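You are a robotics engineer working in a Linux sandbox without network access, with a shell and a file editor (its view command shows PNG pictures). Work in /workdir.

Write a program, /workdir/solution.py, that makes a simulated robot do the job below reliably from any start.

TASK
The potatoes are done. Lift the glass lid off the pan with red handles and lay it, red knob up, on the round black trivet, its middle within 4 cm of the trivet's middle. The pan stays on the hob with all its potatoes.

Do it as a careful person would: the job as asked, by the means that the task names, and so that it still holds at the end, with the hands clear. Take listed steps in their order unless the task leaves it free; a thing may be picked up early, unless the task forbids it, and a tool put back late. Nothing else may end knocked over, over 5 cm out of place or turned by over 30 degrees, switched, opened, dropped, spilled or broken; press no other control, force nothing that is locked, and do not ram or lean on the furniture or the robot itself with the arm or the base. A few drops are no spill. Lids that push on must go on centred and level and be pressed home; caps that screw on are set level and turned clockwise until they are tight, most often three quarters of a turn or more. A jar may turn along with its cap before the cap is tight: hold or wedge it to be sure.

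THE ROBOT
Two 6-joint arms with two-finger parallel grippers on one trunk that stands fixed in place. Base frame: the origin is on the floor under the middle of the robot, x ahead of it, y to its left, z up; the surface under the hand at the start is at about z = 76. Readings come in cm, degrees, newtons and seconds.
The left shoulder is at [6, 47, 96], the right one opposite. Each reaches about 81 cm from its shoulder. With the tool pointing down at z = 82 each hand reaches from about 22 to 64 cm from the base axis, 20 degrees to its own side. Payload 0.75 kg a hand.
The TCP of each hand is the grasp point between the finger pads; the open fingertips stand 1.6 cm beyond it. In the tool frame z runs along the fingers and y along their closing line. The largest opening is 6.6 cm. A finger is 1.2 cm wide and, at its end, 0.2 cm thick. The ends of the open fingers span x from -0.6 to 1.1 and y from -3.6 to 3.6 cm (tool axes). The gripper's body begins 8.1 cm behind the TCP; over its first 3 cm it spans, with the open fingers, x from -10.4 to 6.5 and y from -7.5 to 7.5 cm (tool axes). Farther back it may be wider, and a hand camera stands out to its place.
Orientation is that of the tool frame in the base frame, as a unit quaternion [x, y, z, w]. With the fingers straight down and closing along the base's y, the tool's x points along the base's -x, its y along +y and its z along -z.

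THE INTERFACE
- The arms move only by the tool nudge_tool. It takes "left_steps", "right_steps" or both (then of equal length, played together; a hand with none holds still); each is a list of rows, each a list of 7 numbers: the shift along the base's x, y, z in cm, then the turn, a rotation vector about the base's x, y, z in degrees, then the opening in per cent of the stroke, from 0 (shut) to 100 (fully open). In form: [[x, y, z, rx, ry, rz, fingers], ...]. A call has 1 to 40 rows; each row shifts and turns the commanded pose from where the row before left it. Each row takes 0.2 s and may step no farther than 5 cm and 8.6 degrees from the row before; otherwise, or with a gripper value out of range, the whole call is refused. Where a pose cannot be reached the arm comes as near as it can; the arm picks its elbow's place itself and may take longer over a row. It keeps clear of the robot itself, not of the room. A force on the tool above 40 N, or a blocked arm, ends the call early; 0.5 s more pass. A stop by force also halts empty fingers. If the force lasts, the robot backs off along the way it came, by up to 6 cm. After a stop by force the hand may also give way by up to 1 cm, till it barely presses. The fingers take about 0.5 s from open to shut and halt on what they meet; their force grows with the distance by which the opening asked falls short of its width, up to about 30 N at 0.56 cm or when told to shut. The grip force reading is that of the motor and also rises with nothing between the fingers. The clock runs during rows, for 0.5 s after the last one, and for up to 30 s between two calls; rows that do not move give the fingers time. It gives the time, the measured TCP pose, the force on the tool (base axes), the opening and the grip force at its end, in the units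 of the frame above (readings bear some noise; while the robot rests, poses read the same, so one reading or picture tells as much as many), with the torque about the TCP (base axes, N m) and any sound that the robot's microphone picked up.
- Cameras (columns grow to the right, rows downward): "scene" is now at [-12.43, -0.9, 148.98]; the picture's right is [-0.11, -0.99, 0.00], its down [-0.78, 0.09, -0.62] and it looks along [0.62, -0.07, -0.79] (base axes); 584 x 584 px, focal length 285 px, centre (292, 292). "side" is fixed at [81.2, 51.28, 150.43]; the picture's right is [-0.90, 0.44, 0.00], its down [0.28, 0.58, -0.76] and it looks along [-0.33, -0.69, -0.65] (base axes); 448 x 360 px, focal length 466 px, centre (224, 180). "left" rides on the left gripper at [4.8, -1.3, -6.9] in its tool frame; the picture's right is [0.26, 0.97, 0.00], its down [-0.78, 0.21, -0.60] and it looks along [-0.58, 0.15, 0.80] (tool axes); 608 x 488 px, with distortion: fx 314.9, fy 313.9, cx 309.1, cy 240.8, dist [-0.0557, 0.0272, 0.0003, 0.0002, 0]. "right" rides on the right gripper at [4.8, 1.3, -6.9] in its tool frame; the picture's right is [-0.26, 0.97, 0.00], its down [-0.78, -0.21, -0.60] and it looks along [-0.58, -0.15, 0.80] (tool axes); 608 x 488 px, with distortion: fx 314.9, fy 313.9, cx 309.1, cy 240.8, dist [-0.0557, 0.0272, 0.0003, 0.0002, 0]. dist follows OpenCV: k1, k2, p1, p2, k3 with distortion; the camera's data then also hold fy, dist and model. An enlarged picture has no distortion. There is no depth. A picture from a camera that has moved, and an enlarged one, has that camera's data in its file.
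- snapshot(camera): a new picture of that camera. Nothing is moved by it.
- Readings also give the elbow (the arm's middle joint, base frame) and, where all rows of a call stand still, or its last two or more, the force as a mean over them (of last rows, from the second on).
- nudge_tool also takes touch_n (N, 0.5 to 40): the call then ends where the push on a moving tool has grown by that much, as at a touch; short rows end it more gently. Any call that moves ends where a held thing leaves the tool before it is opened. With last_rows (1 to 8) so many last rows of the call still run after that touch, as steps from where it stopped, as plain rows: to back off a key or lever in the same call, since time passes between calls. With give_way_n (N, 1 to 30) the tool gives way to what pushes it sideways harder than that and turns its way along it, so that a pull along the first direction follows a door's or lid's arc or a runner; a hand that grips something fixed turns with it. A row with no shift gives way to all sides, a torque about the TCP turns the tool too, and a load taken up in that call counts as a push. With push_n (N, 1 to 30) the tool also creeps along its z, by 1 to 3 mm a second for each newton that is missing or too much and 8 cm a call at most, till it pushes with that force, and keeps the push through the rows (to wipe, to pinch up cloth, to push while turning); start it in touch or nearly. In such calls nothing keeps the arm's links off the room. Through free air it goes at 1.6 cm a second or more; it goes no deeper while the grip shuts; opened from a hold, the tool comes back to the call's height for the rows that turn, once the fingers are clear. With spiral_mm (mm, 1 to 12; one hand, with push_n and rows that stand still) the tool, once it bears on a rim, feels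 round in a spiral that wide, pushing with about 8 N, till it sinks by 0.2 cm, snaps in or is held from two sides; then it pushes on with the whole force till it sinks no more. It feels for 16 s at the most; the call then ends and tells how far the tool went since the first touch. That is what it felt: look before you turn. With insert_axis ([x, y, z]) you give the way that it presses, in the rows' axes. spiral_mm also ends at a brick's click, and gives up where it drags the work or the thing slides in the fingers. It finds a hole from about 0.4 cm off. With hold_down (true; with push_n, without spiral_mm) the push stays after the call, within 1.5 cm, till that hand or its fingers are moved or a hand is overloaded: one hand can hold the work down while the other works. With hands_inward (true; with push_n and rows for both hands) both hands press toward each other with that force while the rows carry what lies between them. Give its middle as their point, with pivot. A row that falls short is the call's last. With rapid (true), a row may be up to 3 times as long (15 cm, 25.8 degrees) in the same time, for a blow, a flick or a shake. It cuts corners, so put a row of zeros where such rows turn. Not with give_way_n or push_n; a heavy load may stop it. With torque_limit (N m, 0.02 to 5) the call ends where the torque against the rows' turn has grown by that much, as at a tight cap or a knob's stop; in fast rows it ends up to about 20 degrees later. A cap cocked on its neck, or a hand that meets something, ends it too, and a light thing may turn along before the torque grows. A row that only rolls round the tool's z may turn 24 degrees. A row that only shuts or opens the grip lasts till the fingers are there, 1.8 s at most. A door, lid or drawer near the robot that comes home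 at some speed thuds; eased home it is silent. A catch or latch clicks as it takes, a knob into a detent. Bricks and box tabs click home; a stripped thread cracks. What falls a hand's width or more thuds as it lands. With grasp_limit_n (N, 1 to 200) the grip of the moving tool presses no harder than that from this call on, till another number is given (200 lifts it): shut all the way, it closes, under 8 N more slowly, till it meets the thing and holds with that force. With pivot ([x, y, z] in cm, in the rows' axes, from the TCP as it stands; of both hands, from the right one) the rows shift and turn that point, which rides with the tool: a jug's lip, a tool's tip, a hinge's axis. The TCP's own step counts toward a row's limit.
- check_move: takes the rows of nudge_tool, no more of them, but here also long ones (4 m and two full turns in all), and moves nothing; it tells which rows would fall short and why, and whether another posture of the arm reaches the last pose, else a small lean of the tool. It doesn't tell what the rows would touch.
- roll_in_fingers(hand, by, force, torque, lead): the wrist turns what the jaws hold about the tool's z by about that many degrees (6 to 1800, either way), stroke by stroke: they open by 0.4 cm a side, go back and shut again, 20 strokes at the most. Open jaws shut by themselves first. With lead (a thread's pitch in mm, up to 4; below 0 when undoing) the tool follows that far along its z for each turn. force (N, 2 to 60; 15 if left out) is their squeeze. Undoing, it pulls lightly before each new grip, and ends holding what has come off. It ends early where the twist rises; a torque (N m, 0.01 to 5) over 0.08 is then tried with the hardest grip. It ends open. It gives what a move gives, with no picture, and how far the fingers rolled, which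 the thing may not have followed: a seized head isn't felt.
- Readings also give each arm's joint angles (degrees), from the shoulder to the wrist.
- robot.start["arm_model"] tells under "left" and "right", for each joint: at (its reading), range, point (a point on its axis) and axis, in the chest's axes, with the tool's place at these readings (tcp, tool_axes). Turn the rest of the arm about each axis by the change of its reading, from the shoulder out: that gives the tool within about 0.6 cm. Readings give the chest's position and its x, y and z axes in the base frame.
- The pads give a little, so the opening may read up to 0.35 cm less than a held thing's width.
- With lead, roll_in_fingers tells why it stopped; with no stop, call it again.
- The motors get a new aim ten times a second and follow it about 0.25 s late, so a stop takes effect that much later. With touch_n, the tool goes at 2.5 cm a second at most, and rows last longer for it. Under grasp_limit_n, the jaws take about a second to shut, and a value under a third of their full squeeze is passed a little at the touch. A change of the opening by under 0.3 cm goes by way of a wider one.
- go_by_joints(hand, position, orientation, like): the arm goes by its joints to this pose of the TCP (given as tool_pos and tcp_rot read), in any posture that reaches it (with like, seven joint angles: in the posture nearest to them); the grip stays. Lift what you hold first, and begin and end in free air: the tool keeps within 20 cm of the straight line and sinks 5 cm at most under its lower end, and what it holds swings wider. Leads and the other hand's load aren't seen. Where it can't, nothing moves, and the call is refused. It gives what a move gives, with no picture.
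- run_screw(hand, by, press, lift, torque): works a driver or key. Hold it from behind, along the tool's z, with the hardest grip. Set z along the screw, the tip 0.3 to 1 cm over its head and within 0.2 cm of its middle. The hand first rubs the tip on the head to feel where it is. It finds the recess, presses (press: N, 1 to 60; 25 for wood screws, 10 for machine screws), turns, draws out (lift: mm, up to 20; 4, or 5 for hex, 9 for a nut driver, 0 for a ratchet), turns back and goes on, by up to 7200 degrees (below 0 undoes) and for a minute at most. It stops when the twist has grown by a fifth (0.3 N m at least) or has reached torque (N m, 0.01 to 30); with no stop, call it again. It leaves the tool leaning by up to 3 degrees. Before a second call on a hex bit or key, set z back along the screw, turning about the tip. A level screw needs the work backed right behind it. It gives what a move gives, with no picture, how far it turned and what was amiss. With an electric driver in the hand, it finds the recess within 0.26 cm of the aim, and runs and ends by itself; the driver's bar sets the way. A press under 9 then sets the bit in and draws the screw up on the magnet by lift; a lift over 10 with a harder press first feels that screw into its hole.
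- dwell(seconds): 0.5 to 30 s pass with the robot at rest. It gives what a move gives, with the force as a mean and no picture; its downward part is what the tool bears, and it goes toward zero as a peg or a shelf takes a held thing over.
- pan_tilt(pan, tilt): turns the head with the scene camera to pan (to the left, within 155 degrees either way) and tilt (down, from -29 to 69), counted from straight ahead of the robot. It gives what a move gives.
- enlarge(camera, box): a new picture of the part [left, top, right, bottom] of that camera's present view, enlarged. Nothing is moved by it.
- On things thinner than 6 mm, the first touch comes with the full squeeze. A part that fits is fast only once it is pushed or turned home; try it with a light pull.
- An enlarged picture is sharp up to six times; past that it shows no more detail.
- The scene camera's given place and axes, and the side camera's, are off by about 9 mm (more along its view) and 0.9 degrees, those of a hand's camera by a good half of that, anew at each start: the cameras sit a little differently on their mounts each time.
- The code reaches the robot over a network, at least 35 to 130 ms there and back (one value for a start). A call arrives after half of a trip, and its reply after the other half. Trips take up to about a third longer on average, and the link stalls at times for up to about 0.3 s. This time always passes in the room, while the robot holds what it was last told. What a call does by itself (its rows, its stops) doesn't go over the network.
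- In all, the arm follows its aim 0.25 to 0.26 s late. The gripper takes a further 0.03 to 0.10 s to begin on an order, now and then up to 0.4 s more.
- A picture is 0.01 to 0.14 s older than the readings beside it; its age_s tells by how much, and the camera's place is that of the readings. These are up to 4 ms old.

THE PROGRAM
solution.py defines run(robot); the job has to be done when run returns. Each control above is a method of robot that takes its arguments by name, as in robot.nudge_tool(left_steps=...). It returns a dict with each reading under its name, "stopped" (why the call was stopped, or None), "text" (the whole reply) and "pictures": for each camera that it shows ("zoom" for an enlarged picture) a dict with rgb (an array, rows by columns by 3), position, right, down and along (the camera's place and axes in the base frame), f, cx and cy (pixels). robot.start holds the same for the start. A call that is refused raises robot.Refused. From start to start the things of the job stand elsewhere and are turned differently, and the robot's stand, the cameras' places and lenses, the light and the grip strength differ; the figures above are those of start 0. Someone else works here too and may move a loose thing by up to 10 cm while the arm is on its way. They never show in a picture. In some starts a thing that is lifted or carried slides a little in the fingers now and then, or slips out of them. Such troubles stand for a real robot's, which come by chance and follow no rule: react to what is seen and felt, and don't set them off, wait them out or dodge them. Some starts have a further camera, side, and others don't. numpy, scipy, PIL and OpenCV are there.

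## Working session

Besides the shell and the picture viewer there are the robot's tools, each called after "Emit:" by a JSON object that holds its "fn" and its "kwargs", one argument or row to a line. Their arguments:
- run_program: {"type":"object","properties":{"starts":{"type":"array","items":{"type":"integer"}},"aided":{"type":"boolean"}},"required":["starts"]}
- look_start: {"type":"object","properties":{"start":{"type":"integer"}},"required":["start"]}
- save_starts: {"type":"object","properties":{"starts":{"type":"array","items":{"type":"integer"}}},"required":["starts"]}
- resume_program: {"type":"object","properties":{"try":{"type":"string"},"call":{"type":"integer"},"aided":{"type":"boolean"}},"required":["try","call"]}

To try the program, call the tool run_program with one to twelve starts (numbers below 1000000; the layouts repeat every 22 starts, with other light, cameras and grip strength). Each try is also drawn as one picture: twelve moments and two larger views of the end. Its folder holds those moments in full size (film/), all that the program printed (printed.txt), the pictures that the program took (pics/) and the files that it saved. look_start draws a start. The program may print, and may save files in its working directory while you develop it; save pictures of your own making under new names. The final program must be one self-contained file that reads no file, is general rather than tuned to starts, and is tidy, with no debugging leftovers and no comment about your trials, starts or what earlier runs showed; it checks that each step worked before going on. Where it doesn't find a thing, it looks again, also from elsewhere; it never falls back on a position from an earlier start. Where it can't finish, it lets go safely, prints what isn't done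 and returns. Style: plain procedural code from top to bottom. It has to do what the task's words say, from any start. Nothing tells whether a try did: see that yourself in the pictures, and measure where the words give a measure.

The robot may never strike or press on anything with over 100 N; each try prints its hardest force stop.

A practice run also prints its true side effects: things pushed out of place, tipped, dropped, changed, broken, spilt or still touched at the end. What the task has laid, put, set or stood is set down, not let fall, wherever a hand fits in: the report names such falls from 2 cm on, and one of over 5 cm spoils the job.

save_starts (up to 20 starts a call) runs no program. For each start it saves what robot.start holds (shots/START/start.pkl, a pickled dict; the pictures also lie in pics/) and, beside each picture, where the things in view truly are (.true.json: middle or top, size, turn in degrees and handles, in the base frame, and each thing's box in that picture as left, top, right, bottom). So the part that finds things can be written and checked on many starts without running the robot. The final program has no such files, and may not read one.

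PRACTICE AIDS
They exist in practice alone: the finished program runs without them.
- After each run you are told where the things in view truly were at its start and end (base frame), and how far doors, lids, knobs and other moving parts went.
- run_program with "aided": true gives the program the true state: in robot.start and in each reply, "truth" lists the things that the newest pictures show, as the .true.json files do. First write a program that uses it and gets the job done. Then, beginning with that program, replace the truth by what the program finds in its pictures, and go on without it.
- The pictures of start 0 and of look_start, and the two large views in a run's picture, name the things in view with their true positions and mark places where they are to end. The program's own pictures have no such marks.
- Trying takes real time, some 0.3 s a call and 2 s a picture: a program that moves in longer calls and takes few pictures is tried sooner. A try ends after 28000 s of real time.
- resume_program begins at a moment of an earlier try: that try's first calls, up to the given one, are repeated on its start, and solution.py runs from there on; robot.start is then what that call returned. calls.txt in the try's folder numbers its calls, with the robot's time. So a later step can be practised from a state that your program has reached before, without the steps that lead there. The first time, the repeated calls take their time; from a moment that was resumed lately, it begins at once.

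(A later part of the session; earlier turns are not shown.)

Emit:
{"fn": "run_program", "kwargs": {
  "starts": [0,1,2,3,4,5,6,7],
  "aided": true
}}

```text
start 0: the program ran to its end; ended at 58 s after 34 calls; force stops 0; side effects: none; picture: runs/006_start0/film.png
truly, at the start (base frame, cm): glass pan lid middle [69.7, -9.7, 93.0], turned -90.0 degrees; trivet middle [29.5, -0.1, 76.9], turned -97.0 degrees; hob power key middle [51.3, -19.3, 82.2], slid to -0.0 (shut 0.0, open 0.2); more heat key middle [51.4, -11.0, 82.2], slid to -0.0 (shut 0.0, open 0.2); less heat key middle [51.5, 0.0, 82.2], slid to -0.0 (shut 0.0, open 0.2); induction hob middle [65.0, -9.9, 79.1], turned -90.0 degrees; two-handled pan middle [69.7, -9.7, 86.2], turned -107.0 degrees; teaspoon middle [65.5, -39.0, 76.7], turned -6.0 degrees; clear water bottle middle [77.2, -32.2, 88.1], turned -90.0 degrees
truly, at the end (base frame, cm): glass pan lid middle [69.7, -9.7, 93.0], turned -90.0 degrees; trivet middle [29.5, -0.1, 76.9], turned -97.0 degrees; two-handled pan middle [69.7, -9.7, 86.2], turned -107.0 degrees; induction hob middle [65.0, -9.9, 79.1], turned -90.0 degrees; more heat key middle [51.4, -11.0, 82.2], slid to -0.0 (shut 0.0, open 0.2); hob power key middle [51.3, -19.3, 82.2], slid to -0.0 (shut 0.0, open 0.2); less heat key middle [51.5, 0.0, 82.2], slid to -0.0 (shut 0.0, open 0.2); clear water bottle middle [77.2, -32.2, 88.1], turned -90.0 degrees; teaspoon middle [65.5, -39.0, 76.7], turned -6.0 degrees; serving plate middle [60.0, 52.3, 77.2], turned -90.0 degrees; blue bottle cap middle [82.5, -40.0, 76.8], turned -90.0 degrees
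truly, parts that move: hob power key slides from 0 (shut) to 2 (open) mm: -0 at the start, -0 to -0 on the way, -0 at the end; more heat key slides from 0 (shut) to 2 (open) mm: -0 at the start, -0 to -0 on the way, -0 at the end; less heat key slides from 0 (shut) to 2 (open) mm: -0 at the start, -0 to -0 on the way, -0 at the end
in d 50.2 D 66.0 z 103.3 Fr -16 Fz 2 |F| 16 28.6 79.1 78.3 20.2
  3.0 d 53.0 D 68.9 z 103.4 Fr -20 Fz 1 |F| 20 34.5 68.9 67.5 21.1
  2.0 d 55.0 D 70.9 z 103.2 Fr -22 Fz 0 |F| 22 39.2 60.9 59.8 22.5
  2.0 d 57.0 D 73.0 z 103.2 Fr -25 Fz -0 |F| 25 44.7 51.0 51.2 24.9
  1.0 d 57.9 D 73.9 z 103.2 Fr -27 Fz -1 |F| 27 47.6 45.5 47.1 26.4
  1.0 d 58.8 D 74.9 z 103.1 Fr -30 Fz -2 |F| 30 51.3 38.7 42.5 28.6
  0.7 d 59.5 D 75.7 z 103.0 Fr -31 Fz -2 |F| 31 54.5 32.7 39.3 30.7
  0.7 d 60.3 D 76.4 z 103.0 Fr -26 Fz -0 |F| 27 59.6 22.7 34.6 34.7
  0.5 d 60.5 D 76.7 z 103.0 Fr -11 Fz 3 |F| 12 63.6 14.8 31.7 37.8
 -0.5 d 60.2 D 76.6 z 99.8 Fr 30 Fz -4 |F| 31 62.1 22.6 34.7 34.8
 -0.7 d 59.6 D 76.0 z 99.8 Fr 36 Fz -3 |F| 36 57.6 31.4 38.7 31.4
 -0.7 d 58.9 D 75.3 z 99.9 Fr 34 Fz -3 |F| 35 54.3 37.6 42.2 29.1
 -1.0 d 58.0 D 74.3 z 100.0 Fr 32 Fz -3 |F| 33 50.5 44.5 46.5 26.9
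 -1.0 d 57.1 D 73.3 z 100.2 Fr 30 Fz -3 |F| 30 47.4 50.3 50.9 25.2
 -2.0 d 55.2 D 71.4 z 100.5 Fr 26 Fz -4 |F| 27 42.0 59.8 59.3 22.9
 -2.0 d 53.2 D 69.3 z 100.7 Fr 24 Fz -4 |F| 24 37.2 68.1 67.4 21.4

start 1: the program ran to its end; ended at 60 s after 34 calls; force stops 0; side effects: none; picture: runs/006_start1/film.png
truly, at the start (base frame, cm): glass pan lid middle [69.7, -4.7, 93.0], turned -90.0 degrees; trivet middle [29.5, 5.9, 76.9], turned 54.0 degrees; less heat key middle [51.5, 5.0, 82.2], slid to -0.0 (shut 0.0, open 0.2); more heat key middle [51.4, -6.0, 82.2], slid to -0.0 (shut 0.0, open 0.2); hob power key middle [51.3, -14.3, 82.2], slid to -0.0 (shut 0.0, open 0.2)
truly, at the end (base frame, cm): glass pan lid middle [69.7, -4.7, 93.0], turned -90.0 degrees; trivet middle [29.5, 5.9, 76.9], turned 54.0 degrees; two-handled pan middle [69.8, -4.7, 86.2], turned -107.0 degrees; induction hob middle [65.0, -4.9, 79.1], turned -90.0 degrees; hob power key middle [51.3, -14.3, 82.2], slid to -0.0 (shut 0.0, open 0.2); more heat key middle [51.4, -6.0, 82.2], slid to -0.0 (shut 0.0, open 0.2); clear water bottle middle [77.2, -27.2, 88.1], turned -90.0 degrees; less heat key middle [51.5, 5.0, 82.2], slid to -0.0 (shut 0.0, open 0.2); teaspoon middle [65.5, -34.0, 76.7], turned -6.0 degrees; blue bottle cap middle [82.5, -35.0, 76.8], turned -90.0 degrees; serving plate middle [60.0, 58.9, 77.2], turned -90.0 degrees; sauce bowl middle [71.0, -47.5, 79.4], turned -90.0 degrees
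truly, parts that move: less heat key slides from 0 (shut) to 2 (open) mm: -0 at the start, -0 to -0 on the way, -0 at the end; more heat key slides from 0 (shut) to 2 (open) mm: -0 at the start, -0 to -0 on the way, -0 at the end; hob power key slides from 0 (shut) to 2 (open) mm: -0 at the start, -0 to -0 on the way, -0 at the end
in d 50.1 D 65.9 z 103.3 Fr -17 Fz 1 |F| 17 28.5 79.4 79.3 20.3
  3.0 d 53.1 D 69.0 z 103.3 Fr -19 Fz 0 |F| 19 34.8 68.7 67.7 20.9
  2.0 d 54.9 D 70.9 z 103.2 Fr -21 Fz -0 |F| 21 39.1 61.2 60.2 22.1
  2.0 d 56.9 D 73.0 z 103.2 Fr -24 Fz -1 |F| 25 44.5 51.5 51.6 24.5
  1.0 d 57.8 D 73.9 z 103.0 Fr -27 Fz -1 |F| 27 47.6 45.9 47.4 26.0
  1.0 d 58.9 D 75.0 z 103.1 Fr -29 Fz -2 |F| 29 51.4 38.6 42.5 28.5
  0.7 d 59.6 D 75.8 z 103.0 Fr -30 Fz -2 |F| 31 55.0 31.7 38.8 30.9
  0.7 d 60.3 D 76.5 z 103.3 Fr 6 Fz 3 |F| 7 60.3 21.0 34.1 35.0
  0.5 d 60.6 D 76.8 z 103.0 Fr -10 Fz 2 |F| 11 64.0 14.3 31.4 37.8
 -0.5 d 60.3 D 76.7 z 100.5 Fr 12 Fz -4 |F| 12 61.8 22.1 34.2 34.6
 -0.7 d 59.5 D 75.9 z 99.7 Fr 4 Fz -6 |F| 7 57.2 32.3 38.7 31.2
 -0.7 d 59.0 D 75.3 z 100.3 Fr 34 Fz -2 |F| 34 53.9 37.8 42.4 28.9
 -1.0 d 58.1 D 74.4 z 100.5 Fr 31 Fz -2 |F| 31 50.3 44.3 46.5 26.8
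 -1.0 d 57.1 D 73.4 z 100.5 Fr 29 Fz -3 |F| 29 47.3 50.1 51.0 25.0
 -2.0 d 55.2 D 71.4 z 100.8 Fr 25 Fz -3 |F| 25 41.8 59.9 59.7 22.7
 -2.0 d 53.4 D 69.5 z 101.1 Fr 23 Fz -4 |F| 23 37.3 67.5 67.2 21.5

start 2: the program ran to its end; ended at 57 s after 34 calls; force stops 0; side effects: none; picture: runs/006_start2/film.png
truly, at the start (base frame, cm): glass pan lid middle [69.7, -4.7, 93.0], turned -90.0 degrees; trivet middle [31.7, -16.7, 76.9], turned -48.0 degrees; more heat key middle [51.4, -6.0, 82.2], slid to -0.0 (shut 0.0, open 0.2); less heat key middle [51.5, 5.0, 82.2], slid to -0.0 (shut 0.0, open 0.2); hob power key middle [51.3, -14.3, 82.2], slid to -0.0 (shut 0.0, open 0.2); skimmer middle [51.5, -51.0, 76.9], turned 88.0 degrees; induction hob middle [65.0, -4.9, 79.1], turned -90.0 degrees; two-handled pan middle [69.8, -4.7, 86.2], turned -107.0 degrees; teaspoon middle [65.5, -34.0, 76.7], turned -6.0 degrees; sauce bowl middle [71.0, -47.5, 79.4], turned -90.0 degrees
truly, at the end (base frame, cm): glass pan lid middle [69.7, -4.7, 93.0], turned -90.0 degrees; trivet middle [31.7, -16.7, 76.9], turned -48.0 degrees; two-handled pan middle [69.8, -4.7, 86.2], turned -107.0 degrees; induction hob middle [65.0, -4.9, 79.1], turned -90.0 degrees; hob power key middle [51.3, -14.3, 82.2], slid to -0.0 (shut 0.0, open 0.2); more heat key middle [51.4, -6.0, 82.2], slid to -0.0 (shut 0.0, open 0.2); clear water bottle middle [77.2, -27.2, 88.1], turned -90.0 degrees; less heat key middle [51.5, 5.0, 82.2], slid to -0.0 (shut 0.0, open 0.2); teaspoon middle [65.5, -34.0, 76.7], turned -6.0 degrees; blue bottle cap middle [82.5, -35.0, 76.8], turned -90.0 degrees; serving plate middle [60.0, 54.3, 77.2], turned -90.0 degrees; sauce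 bowl middle [71.0, -47.5, 79.4], turned -90.0 degrees
truly, parts that move: more heat key slides from 0 (shut) to 2 (open) mm: -0 at the start, -0 to -0 on the way, -0 at the end; less heat key slides from 0 (shut) to 2 (open) mm: -0 at the start, -0 to -0 on the way, -0 at the end; hob power key slides from 0 (shut) to 2 (open) mm: -0 at the start, -0 to -0 on the way, -0 at the end
in d 50.1 D 65.9 z 103.5 Fr -17 Fz 2 |F| 17 28.5 79.4 80.5 20.2
  3.0 d 53.0 D 68.9 z 103.5 Fr -21 Fz 1 |F| 21 34.5 69.2 69.4 20.7
  2.0 d 54.9 D 70.9 z 103.4 Fr -22 Fz 0 |F| 22 39.0 61.3 61.2 22.0
  2.0 d 56.8 D 72.9 z 103.4 Fr -26 Fz -0 |F| 26 44.1 52.0 52.7 24.1
  1.0 d 57.7 D 73.9 z 103.3 Fr -28 Fz -1 |F| 28 47.2 46.3 48.2 25.7
  1.0 d 58.7 D 74.9 z 103.3 Fr -30 Fz -1 |F| 31 50.8 39.6 43.7 27.8
  0.7 d 59.4 D 75.6 z 103.3 Fr -32 Fz -2 |F| 32 53.8 33.9 40.2 29.8
  0.7 d 60.2 D 76.4 z 103.2 Fr -28 Fz -1 |F| 29 58.8 24.2 35.5 33.5
  0.5 d 60.5 D 76.8 z 103.2 Fr -14 Fz 3 |F| 15 63.2 15.6 32.2 37.0
 -0.5 d 60.1 D 76.6 z 99.3 Fr 2 Fz -7 |F| 7 61.2 25.2 35.7 33.5
 -0.7 d 59.5 D 76.0 z 100.2 Fr 36 Fz -2 |F| 37 56.9 32.5 39.8 30.4
 -0.7 d 58.8 D 75.3 z 100.2 Fr 35 Fz -2 |F| 36 53.7 38.6 43.5 28.2
 -1.0 d 57.9 D 74.3 z 100.3 Fr 32 Fz -3 |F| 33 50.0 45.4 48.5 26.1
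 -1.0 d 57.0 D 73.3 z 100.5 Fr 30 Fz -3 |F| 30 47.1 50.7 52.7 24.7
 -2.0 d 55.0 D 71.3 z 100.8 Fr 26 Fz -4 |F| 27 41.6 60.5 61.4 22.5
 -2.0 d 53.2 D 69.4 z 101.0 Fr 24 Fz -4 |F| 25 37.2 68.1 69.1 21.3

start 3: the program ran to its end; ended at 54 s after 34 calls; force stops 0; side effects: none; picture: runs/006_start3/film.png
truly, at the start (base frame, cm): glass pan lid middle [69.7, -9.7, 93.0], turned -90.0 degrees; trivet middle [29.5, 6.2, 76.9], turned -58.0 degrees; skimmer middle [51.5, -56.0, 76.9], turned 88.0 degrees; spoon middle [54.0, -87.5, 76.9], turned 86.0 degrees; kitchen scale tare button middle [60.9, -80.0, 77.9], slid to -0.0 (shut 0.0, open 0.2); less heat key middle [51.5, 0.0, 82.2], slid to -0.0 (shut 0.0, open 0.2); kitchen scale middle [69.5, -74.5, 76.9], turned -90.0 degrees; sauce bowl middle [71.0, -52.5, 79.4], turned -90.0 degrees; long life milk carton middle [67.5, -92.0, 86.1], turned -100.0 degrees; serving plate middle [60.0, 56.9, 77.2], turned -90.0 degrees
truly, at the end (base frame, cm): glass pan lid middle [69.7, -9.7, 93.0], turned -90.0 degrees; trivet middle [29.5, 6.2, 76.9], turned -58.0 degrees; two-handled pan middle [69.8, -9.7, 86.2], turned -107.0 degrees; induction hob middle [65.0, -9.9, 79.1], turned -90.0 degrees; more heat key middle [51.4, -11.0, 82.2], slid to -0.0 (shut 0.0, open 0.2); hob power key middle [51.3, -19.3, 82.2], slid to -0.0 (shut 0.0, open 0.2); less heat key middle [51.5, 0.0, 82.2], slid to -0.0 (shut 0.0, open 0.2); clear water bottle middle [77.2, -32.2, 88.1], turned -90.0 degrees; teaspoon middle [65.5, -39.0, 76.7], turned -6.0 degrees; serving plate middle [60.0, 56.9, 77.2], turned -90.0 degrees; blue bottle cap middle [82.5, -40.0, 76.8], turned -90.0 degrees
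truly, parts that move: kitchen scale tare button slides from 0 (shut) to 2 (open) mm: -0 at the start, -0 to -0 on the way, -0 at the end; less heat key slides from 0 (shut) to 2 (open) mm: -0 at the start, -0 to -0 on the way, -0 at the end; more heat key slides from 0 (shut) to 2 (open) mm: -0 at the start, -0 to -0 on the way, -0 at the end; hob power key slides from 0 (shut) to 2 (open) mm: -0 at the start, -0 to -0 on the way, -0 at the end
in d 49.8 D 65.5 z 103.8 Fr -14 Fz 3 |F| 15 27.5 80.5 80.5 19.5
  3.0 d 52.6 D 68.5 z 103.6 Fr -18 Fz 1 |F| 18 33.3 70.9 70.0 19.8
  2.0 d 54.5 D 70.6 z 103.6 Fr -21 Fz 0 |F| 21 38.0 62.7 61.2 21.1
  2.0 d 56.5 D 72.6 z 103.5 Fr -23 Fz -0 |F| 23 43.1 53.7 52.9 23.1
  1.0 d 57.5 D 73.6 z 103.4 Fr -25 Fz -1 |F| 25 46.1 48.2 48.6 24.7
  1.0 d 58.4 D 74.6 z 103.5 Fr -27 Fz -1 |F| 27 49.5 41.7 43.7 26.8
  0.7 d 59.0 D 75.2 z 103.4 Fr -28 Fz -2 |F| 28 51.8 37.4 41.0 28.3
  0.7 d 59.8 D 76.0 z 103.4 Fr -29 Fz -2 |F| 30 55.8 29.8 37.0 31.1
  0.5 d 60.1 D 76.4 z 103.3 Fr -27 Fz -1 |F| 28 58.2 25.0 34.8 32.9
 -0.5 d 59.8 D 76.2 z 100.3 Fr 33 Fz -2 |F| 33 58.2 29.6 37.0 31.3
 -0.7 d 59.0 D 75.5 z 100.4 Fr 30 Fz -3 |F| 31 54.4 36.9 41.0 28.5
 -0.7 d 58.5 D 74.9 z 100.5 Fr 32 Fz -3 |F| 33 51.8 41.7 43.9 27.0
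 -1.0 d 57.5 D 73.9 z 100.6 Fr 30 Fz -3 |F| 30 48.7 47.5 48.3 25.2
 -1.0 d 56.6 D 72.9 z 100.8 Fr 28 Fz -3 |F| 28 45.7 52.8 52.5 23.7
 -2.0 d 54.7 D 70.9 z 101.0 Fr 23 Fz -4 |F| 24 40.4 62.1 61.1 21.6
 -2.0 d 52.9 D 69.0 z 101.3 Fr 22 Fz -4 |F| 22 35.9 69.7 69.2 20.4

start 4: the program ran to its end; ended at 55 s after 34 calls; force stops 0; side effects: none; picture: runs/006_start4/film.png
truly, at the start (base frame, cm): glass pan lid middle [74.7, -9.7, 93.0], turned -90.0 degrees; trivet middle [32.5, -10.6, 76.9], turned -3.0 degrees; less heat key middle [56.5, 0.0, 82.2], slid to -0.0 (shut 0.0, open 0.2); hob power key middle [56.3, -19.3, 82.2], slid to -0.0 (shut 0.0, open 0.2); skimmer middle [56.5, -56.0, 76.9], turned 88.0 degrees; more heat key middle [56.4, -11.0, 82.2], slid to -0.0 (shut 0.0, open 0.2); teaspoon middle [70.5, -39.0, 76.7], turned -6.0 degrees; right table drawer middle [44.9, -60.0, 66.1], slid to 0.0 (shut 0.0, open 32.0); sauce bowl middle [76.0, -52.5, 79.4], turned -90.0 degrees; clear water bottle middle [82.2, -32.2, 88.1], turned -90.0 degrees; induction hob middle [70.0, -9.9, 79.1], turned -90.0 degrees; two-handled pan middle [74.8, -9.7, 86.2], turned -107.0 degrees
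truly, at the end (base frame, cm): glass pan lid middle [74.7, -9.7, 93.0], turned -90.0 degrees; trivet middle [32.5, -10.6, 76.9], turned -3.0 degrees; two-handled pan middle [74.8, -9.7, 86.2], turned -107.0 degrees; more heat key middle [56.4, -11.0, 82.2], slid to -0.0 (shut 0.0, open 0.2); induction hob middle [70.0, -9.9, 79.1], turned -90.0 degrees; hob power key middle [56.3, -19.3, 82.2], slid to -0.0 (shut 0.0, open 0.2); less heat key middle [56.5, 0.0, 82.2], slid to -0.0 (shut 0.0, open 0.2); clear water bottle middle [82.2, -32.2, 88.1], turned -90.0 degrees; teaspoon middle [70.5, -39.0, 76.7], turned -6.0 degrees; blue bottle cap middle [87.5, -40.0, 76.8], turned -90.0 degrees; serving plate middle [65.0, 59.1, 77.2], turned -90.0 degrees
truly, parts that move: less heat key slides from 0 (shut) to 2 (open) mm: -0 at the start, -0 to -0 on the way, -0 at the end; hob power key slides from 0 (shut) to 2 (open) mm: -0 at the start, -0 to -0 on the way, -0 at the end; more heat key slides from 0 (shut) to 2 (open) mm: -0 at the start, -0 to -0 on the way, -0 at the end; right table drawer slides from 0 (shut) to 320 (open) mm: 0 at the start, 0 to 0 on the way, 0 at the end
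in d 49.9 D 65.7 z 104.2 Fr -16 Fz 2 |F| 17 27.6 80.2 83.4 20.1
  3.0 d 52.8 D 68.7 z 104.2 Fr -19 Fz 1 |F| 19 33.6 70.0 72.6 20.6
  2.0 d 54.7 D 70.7 z 104.1 Fr -21 Fz 0 |F| 21 38.1 62.1 64.2 21.7
  2.0 d 56.6 D 72.7 z 104.0 Fr -24 Fz 0 |F| 24 43.3 53.0 55.6 23.6
  1.0 d 57.5 D 73.7 z 104.0 Fr -25 Fz -0 |F| 26 46.2 47.6 51.2 25.0
  1.0 d 58.5 D 74.7 z 104.0 Fr -28 Fz -1 |F| 28 49.6 41.3 46.4 26.9
  0.7 d 59.2 D 75.4 z 104.0 Fr -29 Fz -1 |F| 30 52.5 35.8 43.1 28.7
  0.7 d 59.9 D 76.2 z 103.9 Fr -29 Fz -2 |F| 30 56.3 28.5 39.0 31.3
  0.5 d 60.4 D 76.7 z 103.9 Fr -22 Fz 0 |F| 22 60.7 19.9 35.0 34.7
 -0.5 d 60.0 D 76.5 z 100.6 Fr 34 Fz -3 |F| 35 59.3 27.5 38.6 31.9
 -0.7 d 59.3 D 75.8 z 100.6 Fr 35 Fz -3 |F| 36 55.6 34.8 42.7 29.2
 -0.7 d 58.6 D 75.1 z 100.8 Fr 33 Fz -3 |F| 34 52.5 40.5 46.3 27.3
 -1.0 d 57.7 D 74.1 z 101.0 Fr 26 Fz -4 |F| 26 49.1 46.6 50.7 25.5
 -1.0 d 56.8 D 73.1 z 101.0 Fr 28 Fz -4 |F| 28 46.1 52.2 55.5 23.9
 -2.0 d 54.9 D 71.2 z 101.4 Fr 25 Fz -5 |F| 26 40.9 61.3 63.9 22.1
 -2.0 d 53.0 D 69.2 z 101.6 Fr 23 Fz -5 |F| 24 36.3 69.2 72.3 21.0

start 5: the program ran to its end; ended at 57 s after 34 calls; force stops 0; side effects: none; picture: runs/006_start5/film.png
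truly, at the start (base frame, cm): glass pan lid middle [69.7, -14.7, 93.0], turned -90.0 degrees; trivet middle [30.1, -9.5, 76.9], turned 2.0 degrees; hob power key middle [51.3, -24.3, 82.2], slid to -0.0 (shut 0.0, open 0.2); more heat key middle [51.4, -16.0, 82.2], slid to -0.0 (shut 0.0, open 0.2); less heat key middle [51.5, -5.0, 82.2], slid to -0.0 (shut 0.0, open 0.2); induction hob middle [65.0, -14.9, 79.1], turned -90.0 degrees; two-handled pan middle [69.8, -14.7, 86.2], turned -107.0 degrees; teaspoon middle [65.5, -44.0, 76.7], turned -6.0 degrees; clear water bottle middle [77.2, -37.2, 88.1], turned -90.0 degrees; skimmer middle [51.5, -61.0, 76.9], turned 88.0 degrees; sauce bowl middle [71.0, -57.5, 79.4], turned -90.0 degrees
truly, at the end (base frame, cm): glass pan lid middle [69.7, -14.7, 93.0], turned -90.0 degrees; trivet middle [30.1, -9.5, 76.9], turned 2.0 degrees; two-handled pan middle [69.8, -14.7, 86.2], turned -107.0 degrees; induction hob middle [65.0, -14.9, 79.1], turned -90.0 degrees; less heat key middle [51.5, -5.0, 82.2], slid to -0.0 (shut 0.0, open 0.2); more heat key middle [51.4, -16.0, 82.2], slid to -0.0 (shut 0.0, open 0.2); hob power key middle [51.3, -24.3, 82.2], slid to -0.0 (shut 0.0, open 0.2); clear water bottle middle [77.2, -37.2, 88.1], turned -90.0 degrees; serving plate middle [60.0, 53.3, 77.2], turned -90.0 degrees; teaspoon middle [65.5, -44.0, 76.7], turned -6.0 degrees
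truly, parts that move: hob power key slides from 0 (shut) to 2 (open) mm: -0 at the start, -0 to -0 on the way, -0 at the end; more heat key slides from 0 (shut) to 2 (open) mm: -0 at the start, -0 to -0 on the way, -0 at the end; less heat key slides from 0 (shut) to 2 (open) mm: -0 at the start, -0 to -0 on the way, -0 at the end
in d 50.0 D 65.8 z 104.2 Fr -17 Fz 2 |F| 18 27.9 79.7 82.5 20.0
  3.0 d 52.9 D 68.9 z 104.0 Fr -20 Fz 1 |F| 21 34.0 69.5 71.8 20.5
  2.0 d 54.7 D 70.8 z 103.9 Fr -22 Fz 0 |F| 22 38.2 62.2 64.2 21.5
  2.0 d 56.8 D 73.0 z 104.0 Fr -25 Fz -0 |F| 26 44.0 51.6 53.9 23.9
  1.0 d 57.7 D 73.9 z 103.8 Fr -18 Fz 1 |F| 18 46.9 46.5 50.2 25.3
  1.0 d 58.5 D 74.8 z 103.8 Fr -29 Fz -1 |F| 30 50.0 40.7 45.9 27.0
  0.7 d 59.2 D 75.4 z 103.9 Fr -31 Fz -1 |F| 32 52.7 35.5 42.5 28.8
  0.7 d 59.9 D 76.2 z 103.8 Fr -31 Fz -1 |F| 31 56.7 27.7 37.5 31.6
  0.5 d 60.5 D 76.8 z 103.7 Fr -12 Fz 2 |F| 12 62.3 16.9 32.9 36.0
 -0.5 d 60.1 D 76.7 z 100.7 Fr 33 Fz -3 |F| 34 60.4 25.1 36.4 32.7
 -0.7 d 59.4 D 75.9 z 100.8 Fr 37 Fz -3 |F| 37 56.1 33.3 40.5 29.7
 -0.7 d 58.7 D 75.2 z 100.8 Fr 35 Fz -3 |F| 35 53.0 39.4 44.7 27.5
 -1.0 d 57.8 D 74.3 z 100.9 Fr 32 Fz -3 |F| 32 49.5 45.8 49.0 25.5
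 -1.0 d 56.7 D 73.1 z 101.0 Fr 22 Fz -5 |F| 23 46.0 52.3 54.4 23.7
 -2.0 d 55.0 D 71.3 z 101.3 Fr 26 Fz -4 |F| 27 41.0 61.0 62.7 21.9
 -2.0 d 53.1 D 69.3 z 101.4 Fr 24 Fz -5 |F| 25 36.5 69.0 71.5 20.7

start 6: the program ran to its end; ended at 56 s after 34 calls; force stops 1, the hardest at 40 N; side effects: none; picture: runs/006_start6/film.png
truly, at the start (base frame, cm): glass pan lid middle [69.7, -4.7, 93.0], turned -90.0 degrees; trivet middle [34.0, -6.2, 76.9], turned -110.0 degrees; hob power key middle [51.3, -14.3, 82.2], slid to -0.0 (shut 0.0, open 0.2); skimmer middle [51.5, -51.0, 76.9], turned 88.0 degrees; less heat key middle [51.5, 5.0, 82.2], slid to -0.0 (shut 0.0, open 0.2); teaspoon middle [65.5, -34.0, 76.7], turned -6.0 degrees; sauce bowl middle [71.0, -47.5, 79.4], turned -90.0 degrees; clear water bottle middle [77.2, -27.2, 88.1], turned -90.0 degrees; induction hob middle [65.0, -4.9, 79.1], turned -90.0 degrees; two-handled pan middle [69.8, -4.7, 86.2], turned -107.0 degrees; blue bottle cap middle [82.5, -35.0, 76.8], turned -90.0 degrees
truly, at the end (base frame, cm): glass pan lid middle [69.7, -4.7, 93.0], turned -90.0 degrees; trivet middle [34.0, -6.2, 76.9], turned -110.0 degrees; two-handled pan middle [69.8, -4.7, 86.2], turned -107.0 degrees; induction hob middle [65.0, -4.9, 79.1], turned -90.0 degrees; hob power key middle [51.3, -14.3, 82.2], slid to -0.0 (shut 0.0, open 0.2); clear water bottle middle [77.2, -27.2, 88.1], turned -90.0 degrees; less heat key middle [51.5, 5.0, 82.2], slid to -0.0 (shut 0.0, open 0.2); teaspoon middle [65.5, -34.0, 76.7], turned -6.0 degrees; blue bottle cap middle [82.5, -35.0, 76.8], turned -90.0 degrees; serving plate middle [60.0, 71.9, 77.2], turned -90.0 degrees;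 sauce bowl middle [71.0, -47.5, 79.4], turned -90.0 degrees
truly, parts that move: hob power key slides from 0 (shut) to 2 (open) mm: -0 at the start, -0 to -0 on the way, -0 at the end; less heat key slides from 0 (shut) to 2 (open) mm: -0 at the start, -0 to -0 on the way, -0 at the end; kitchen scale tare button slides from 0 (shut) to 2 (open) mm: -0 at the start, -0 to -0 on the way, -0 at the end
in d 49.8 D 65.7 z 103.6 Fr -17 Fz 1 |F| 17 27.9 80.5 83.4 19.8
  3.0 d 52.6 D 68.7 z 103.7 Fr -18 Fz 1 |F| 19 33.7 70.4 71.8 20.3
  2.0 d 54.6 D 70.7 z 103.6 Fr -20 Fz 1 |F| 21 38.2 62.6 63.6 21.4
  2.0 d 56.6 D 72.7 z 103.6 Fr -23 Fz -0 |F| 23 43.5 53.0 54.4 23.5
  1.0 d 57.5 D 73.7 z 103.5 Fr -25 Fz -1 |F| 25 46.3 48.1 50.3 24.7
  1.0 d 58.4 D 74.7 z 103.4 Fr -27 Fz -1 |F| 27 49.7 41.8 45.8 26.6
  0.7 d 59.1 D 75.4 z 103.5 Fr -29 Fz -2 |F| 29 52.7 35.9 42.0 28.6
  0.7 d 60.1 D 76.4 z 103.5 Fr -27 Fz -1 |F| 28 57.9 25.8 36.6 32.5
  !! [] stopped in row 2 (right hand): the force on the tool passed its limit at 40 N (the readings are from after the stop); the commanded pose is now the measured one
  0.5 d 60.3 D 76.6 z 102.2 Fr -6 Fz -5 |F| 8 61.1 21.1 33.9 35.0
 -0.5 d 59.9 D 76.2 z 102.4 Fr 30 Fz -2 |F| 31 57.5 28.1 37.4 31.8
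 -0.7 d 59.2 D 75.5 z 102.4 Fr 33 Fz -1 |F| 33 53.6 35.4 40.7 29.2
 -0.7 d 58.6 D 74.9 z 102.2 Fr 32 Fz -2 |F| 32 51.1 40.6 44.0 27.3
 -1.0 d 57.6 D 73.8 z 102.4 Fr 30 Fz -2 |F| 30 47.4 47.2 49.0 25.4
 -1.0 d 56.6 D 72.8 z 102.6 Fr 28 Fz -3 |F| 28 44.3 52.7 53.0 23.9
 -2.0 d 54.8 D 70.9 z 102.8 Fr 24 Fz -3 |F| 25 39.2 61.7 61.4 21.9
 -2.0 d 52.9 D 68.9 z 103.2 Fr 22 Fz -3 |F| 23 34.6 69.2 68.9 20.8

start 7: the program ran to its end; ended at 58 s after 34 calls; force stops 0; side effects: none; picture: runs/006_start7/film.png
truly, at the start (base frame, cm): glass pan lid middle [69.7, -4.7, 93.0], turned -90.0 degrees; trivet middle [30.7, -2.8, 76.9], turned -3.0 degrees; hob power key middle [51.3, -14.3, 82.2], slid to -0.0 (shut 0.0, open 0.2); less heat key middle [51.5, 5.0, 82.2], slid to -0.0 (shut 0.0, open 0.2); induction hob middle [65.0, -4.9, 79.1], turned -90.0 degrees; two-handled pan middle [69.7, -4.7, 86.2], turned -107.0 degrees; teaspoon middle [65.5, -34.0, 76.7], turned -6.0 degrees; clear water bottle middle [77.2, -27.2, 88.1], turned -90.0 degrees; skimmer middle [51.5, -51.0, 76.9], turned 88.0 degrees
truly, at the end (base frame, cm): glass pan lid middle [69.7, -4.7, 93.0], turned -90.0 degrees; trivet middle [30.7, -2.8, 76.9], turned -3.0 degrees; two-handled pan middle [69.7, -4.7, 86.2], turned -107.0 degrees; induction hob middle [65.0, -4.9, 79.1], turned -90.0 degrees; clear water bottle middle [77.2, -27.2, 88.1], turned -90.0 degrees; less heat key middle [51.5, 5.0, 82.2], slid to -0.0 (shut 0.0, open 0.2); teaspoon middle [65.5, -34.0, 76.7], turned -6.0 degrees; blue bottle cap middle [82.5, -35.0, 76.8], turned -90.0 degrees; serving plate middle [56.0, 67.5, 77.2], turned -90.0 degrees; sauce bowl middle [71.0, -47.5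, 79.4], turned -90.0 degrees
truly, parts that move: hob power key slides from 0 (shut) to 2 (open) mm: -0 at the start, -0 to -0 on the way, -0 at the end; less heat key slides from 0 (shut) to 2 (open) mm: -0 at the start, -0 to -0 on the way, -0 at the end
in d 50.1 D 65.8 z 103.5 Fr -15 Fz 2 |F| 15 28.1 79.6 78.5 20.2
  3.0 d 53.1 D 68.9 z 103.5 Fr -18 Fz 1 |F| 18 34.4 68.9 67.4 21.0
  2.0 d 55.0 D 70.9 z 103.4 Fr -20 Fz 0 |F| 20 39.0 60.9 59.4 22.3
  2.0 d 56.9 D 72.9 z 103.2 Fr -23 Fz -0 |F| 23 44.4 51.5 51.5 24.6
  1.0 d 57.9 D 73.9 z 103.4 Fr -25 Fz -0 |F| 25 47.4 45.6 46.8 26.4
  1.0 d 58.8 D 74.9 z 103.2 Fr -27 Fz -1 |F| 27 51.1 38.9 42.7 28.5
  0.7 d 59.5 D 75.6 z 103.2 Fr -28 Fz -1 |F| 28 54.1 33.1 39.4 30.6
  0.7 d 60.2 D 76.4 z 103.3 Fr -24 Fz -1 |F| 25 59.2 23.1 34.5 34.4
  0.5 d 60.5 D 76.7 z 103.2 Fr -8 Fz 3 |F| 9 64.0 13.8 31.1 38.1
 -0.5 d 60.2 D 76.6 z 100.0 Fr 29 Fz -3 |F| 30 61.6 23.2 34.7 34.6
 -0.7 d 59.6 D 75.9 z 100.1 Fr 34 Fz -2 |F| 34 56.9 32.3 39.0 31.1
 -0.7 d 58.9 D 75.2 z 100.2 Fr 33 Fz -2 |F| 33 53.9 38.0 42.2 29.0
 -1.0 d 57.9 D 74.2 z 100.2 Fr 30 Fz -3 |F| 31 50.0 45.3 47.1 26.7
 -1.0 d 57.0 D 73.2 z 100.5 Fr 27 Fz -3 |F| 28 46.9 50.7 51.1 25.1
 -2.0 d 55.1 D 71.3 z 100.6 Fr 24 Fz -4 |F| 25 41.7 60.2 59.5 22.8
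 -2.0 d 53.2 D 69.3 z 100.9 Fr 22 Fz -4 |F| 23 37.0 68.3 67.4 21.4
```

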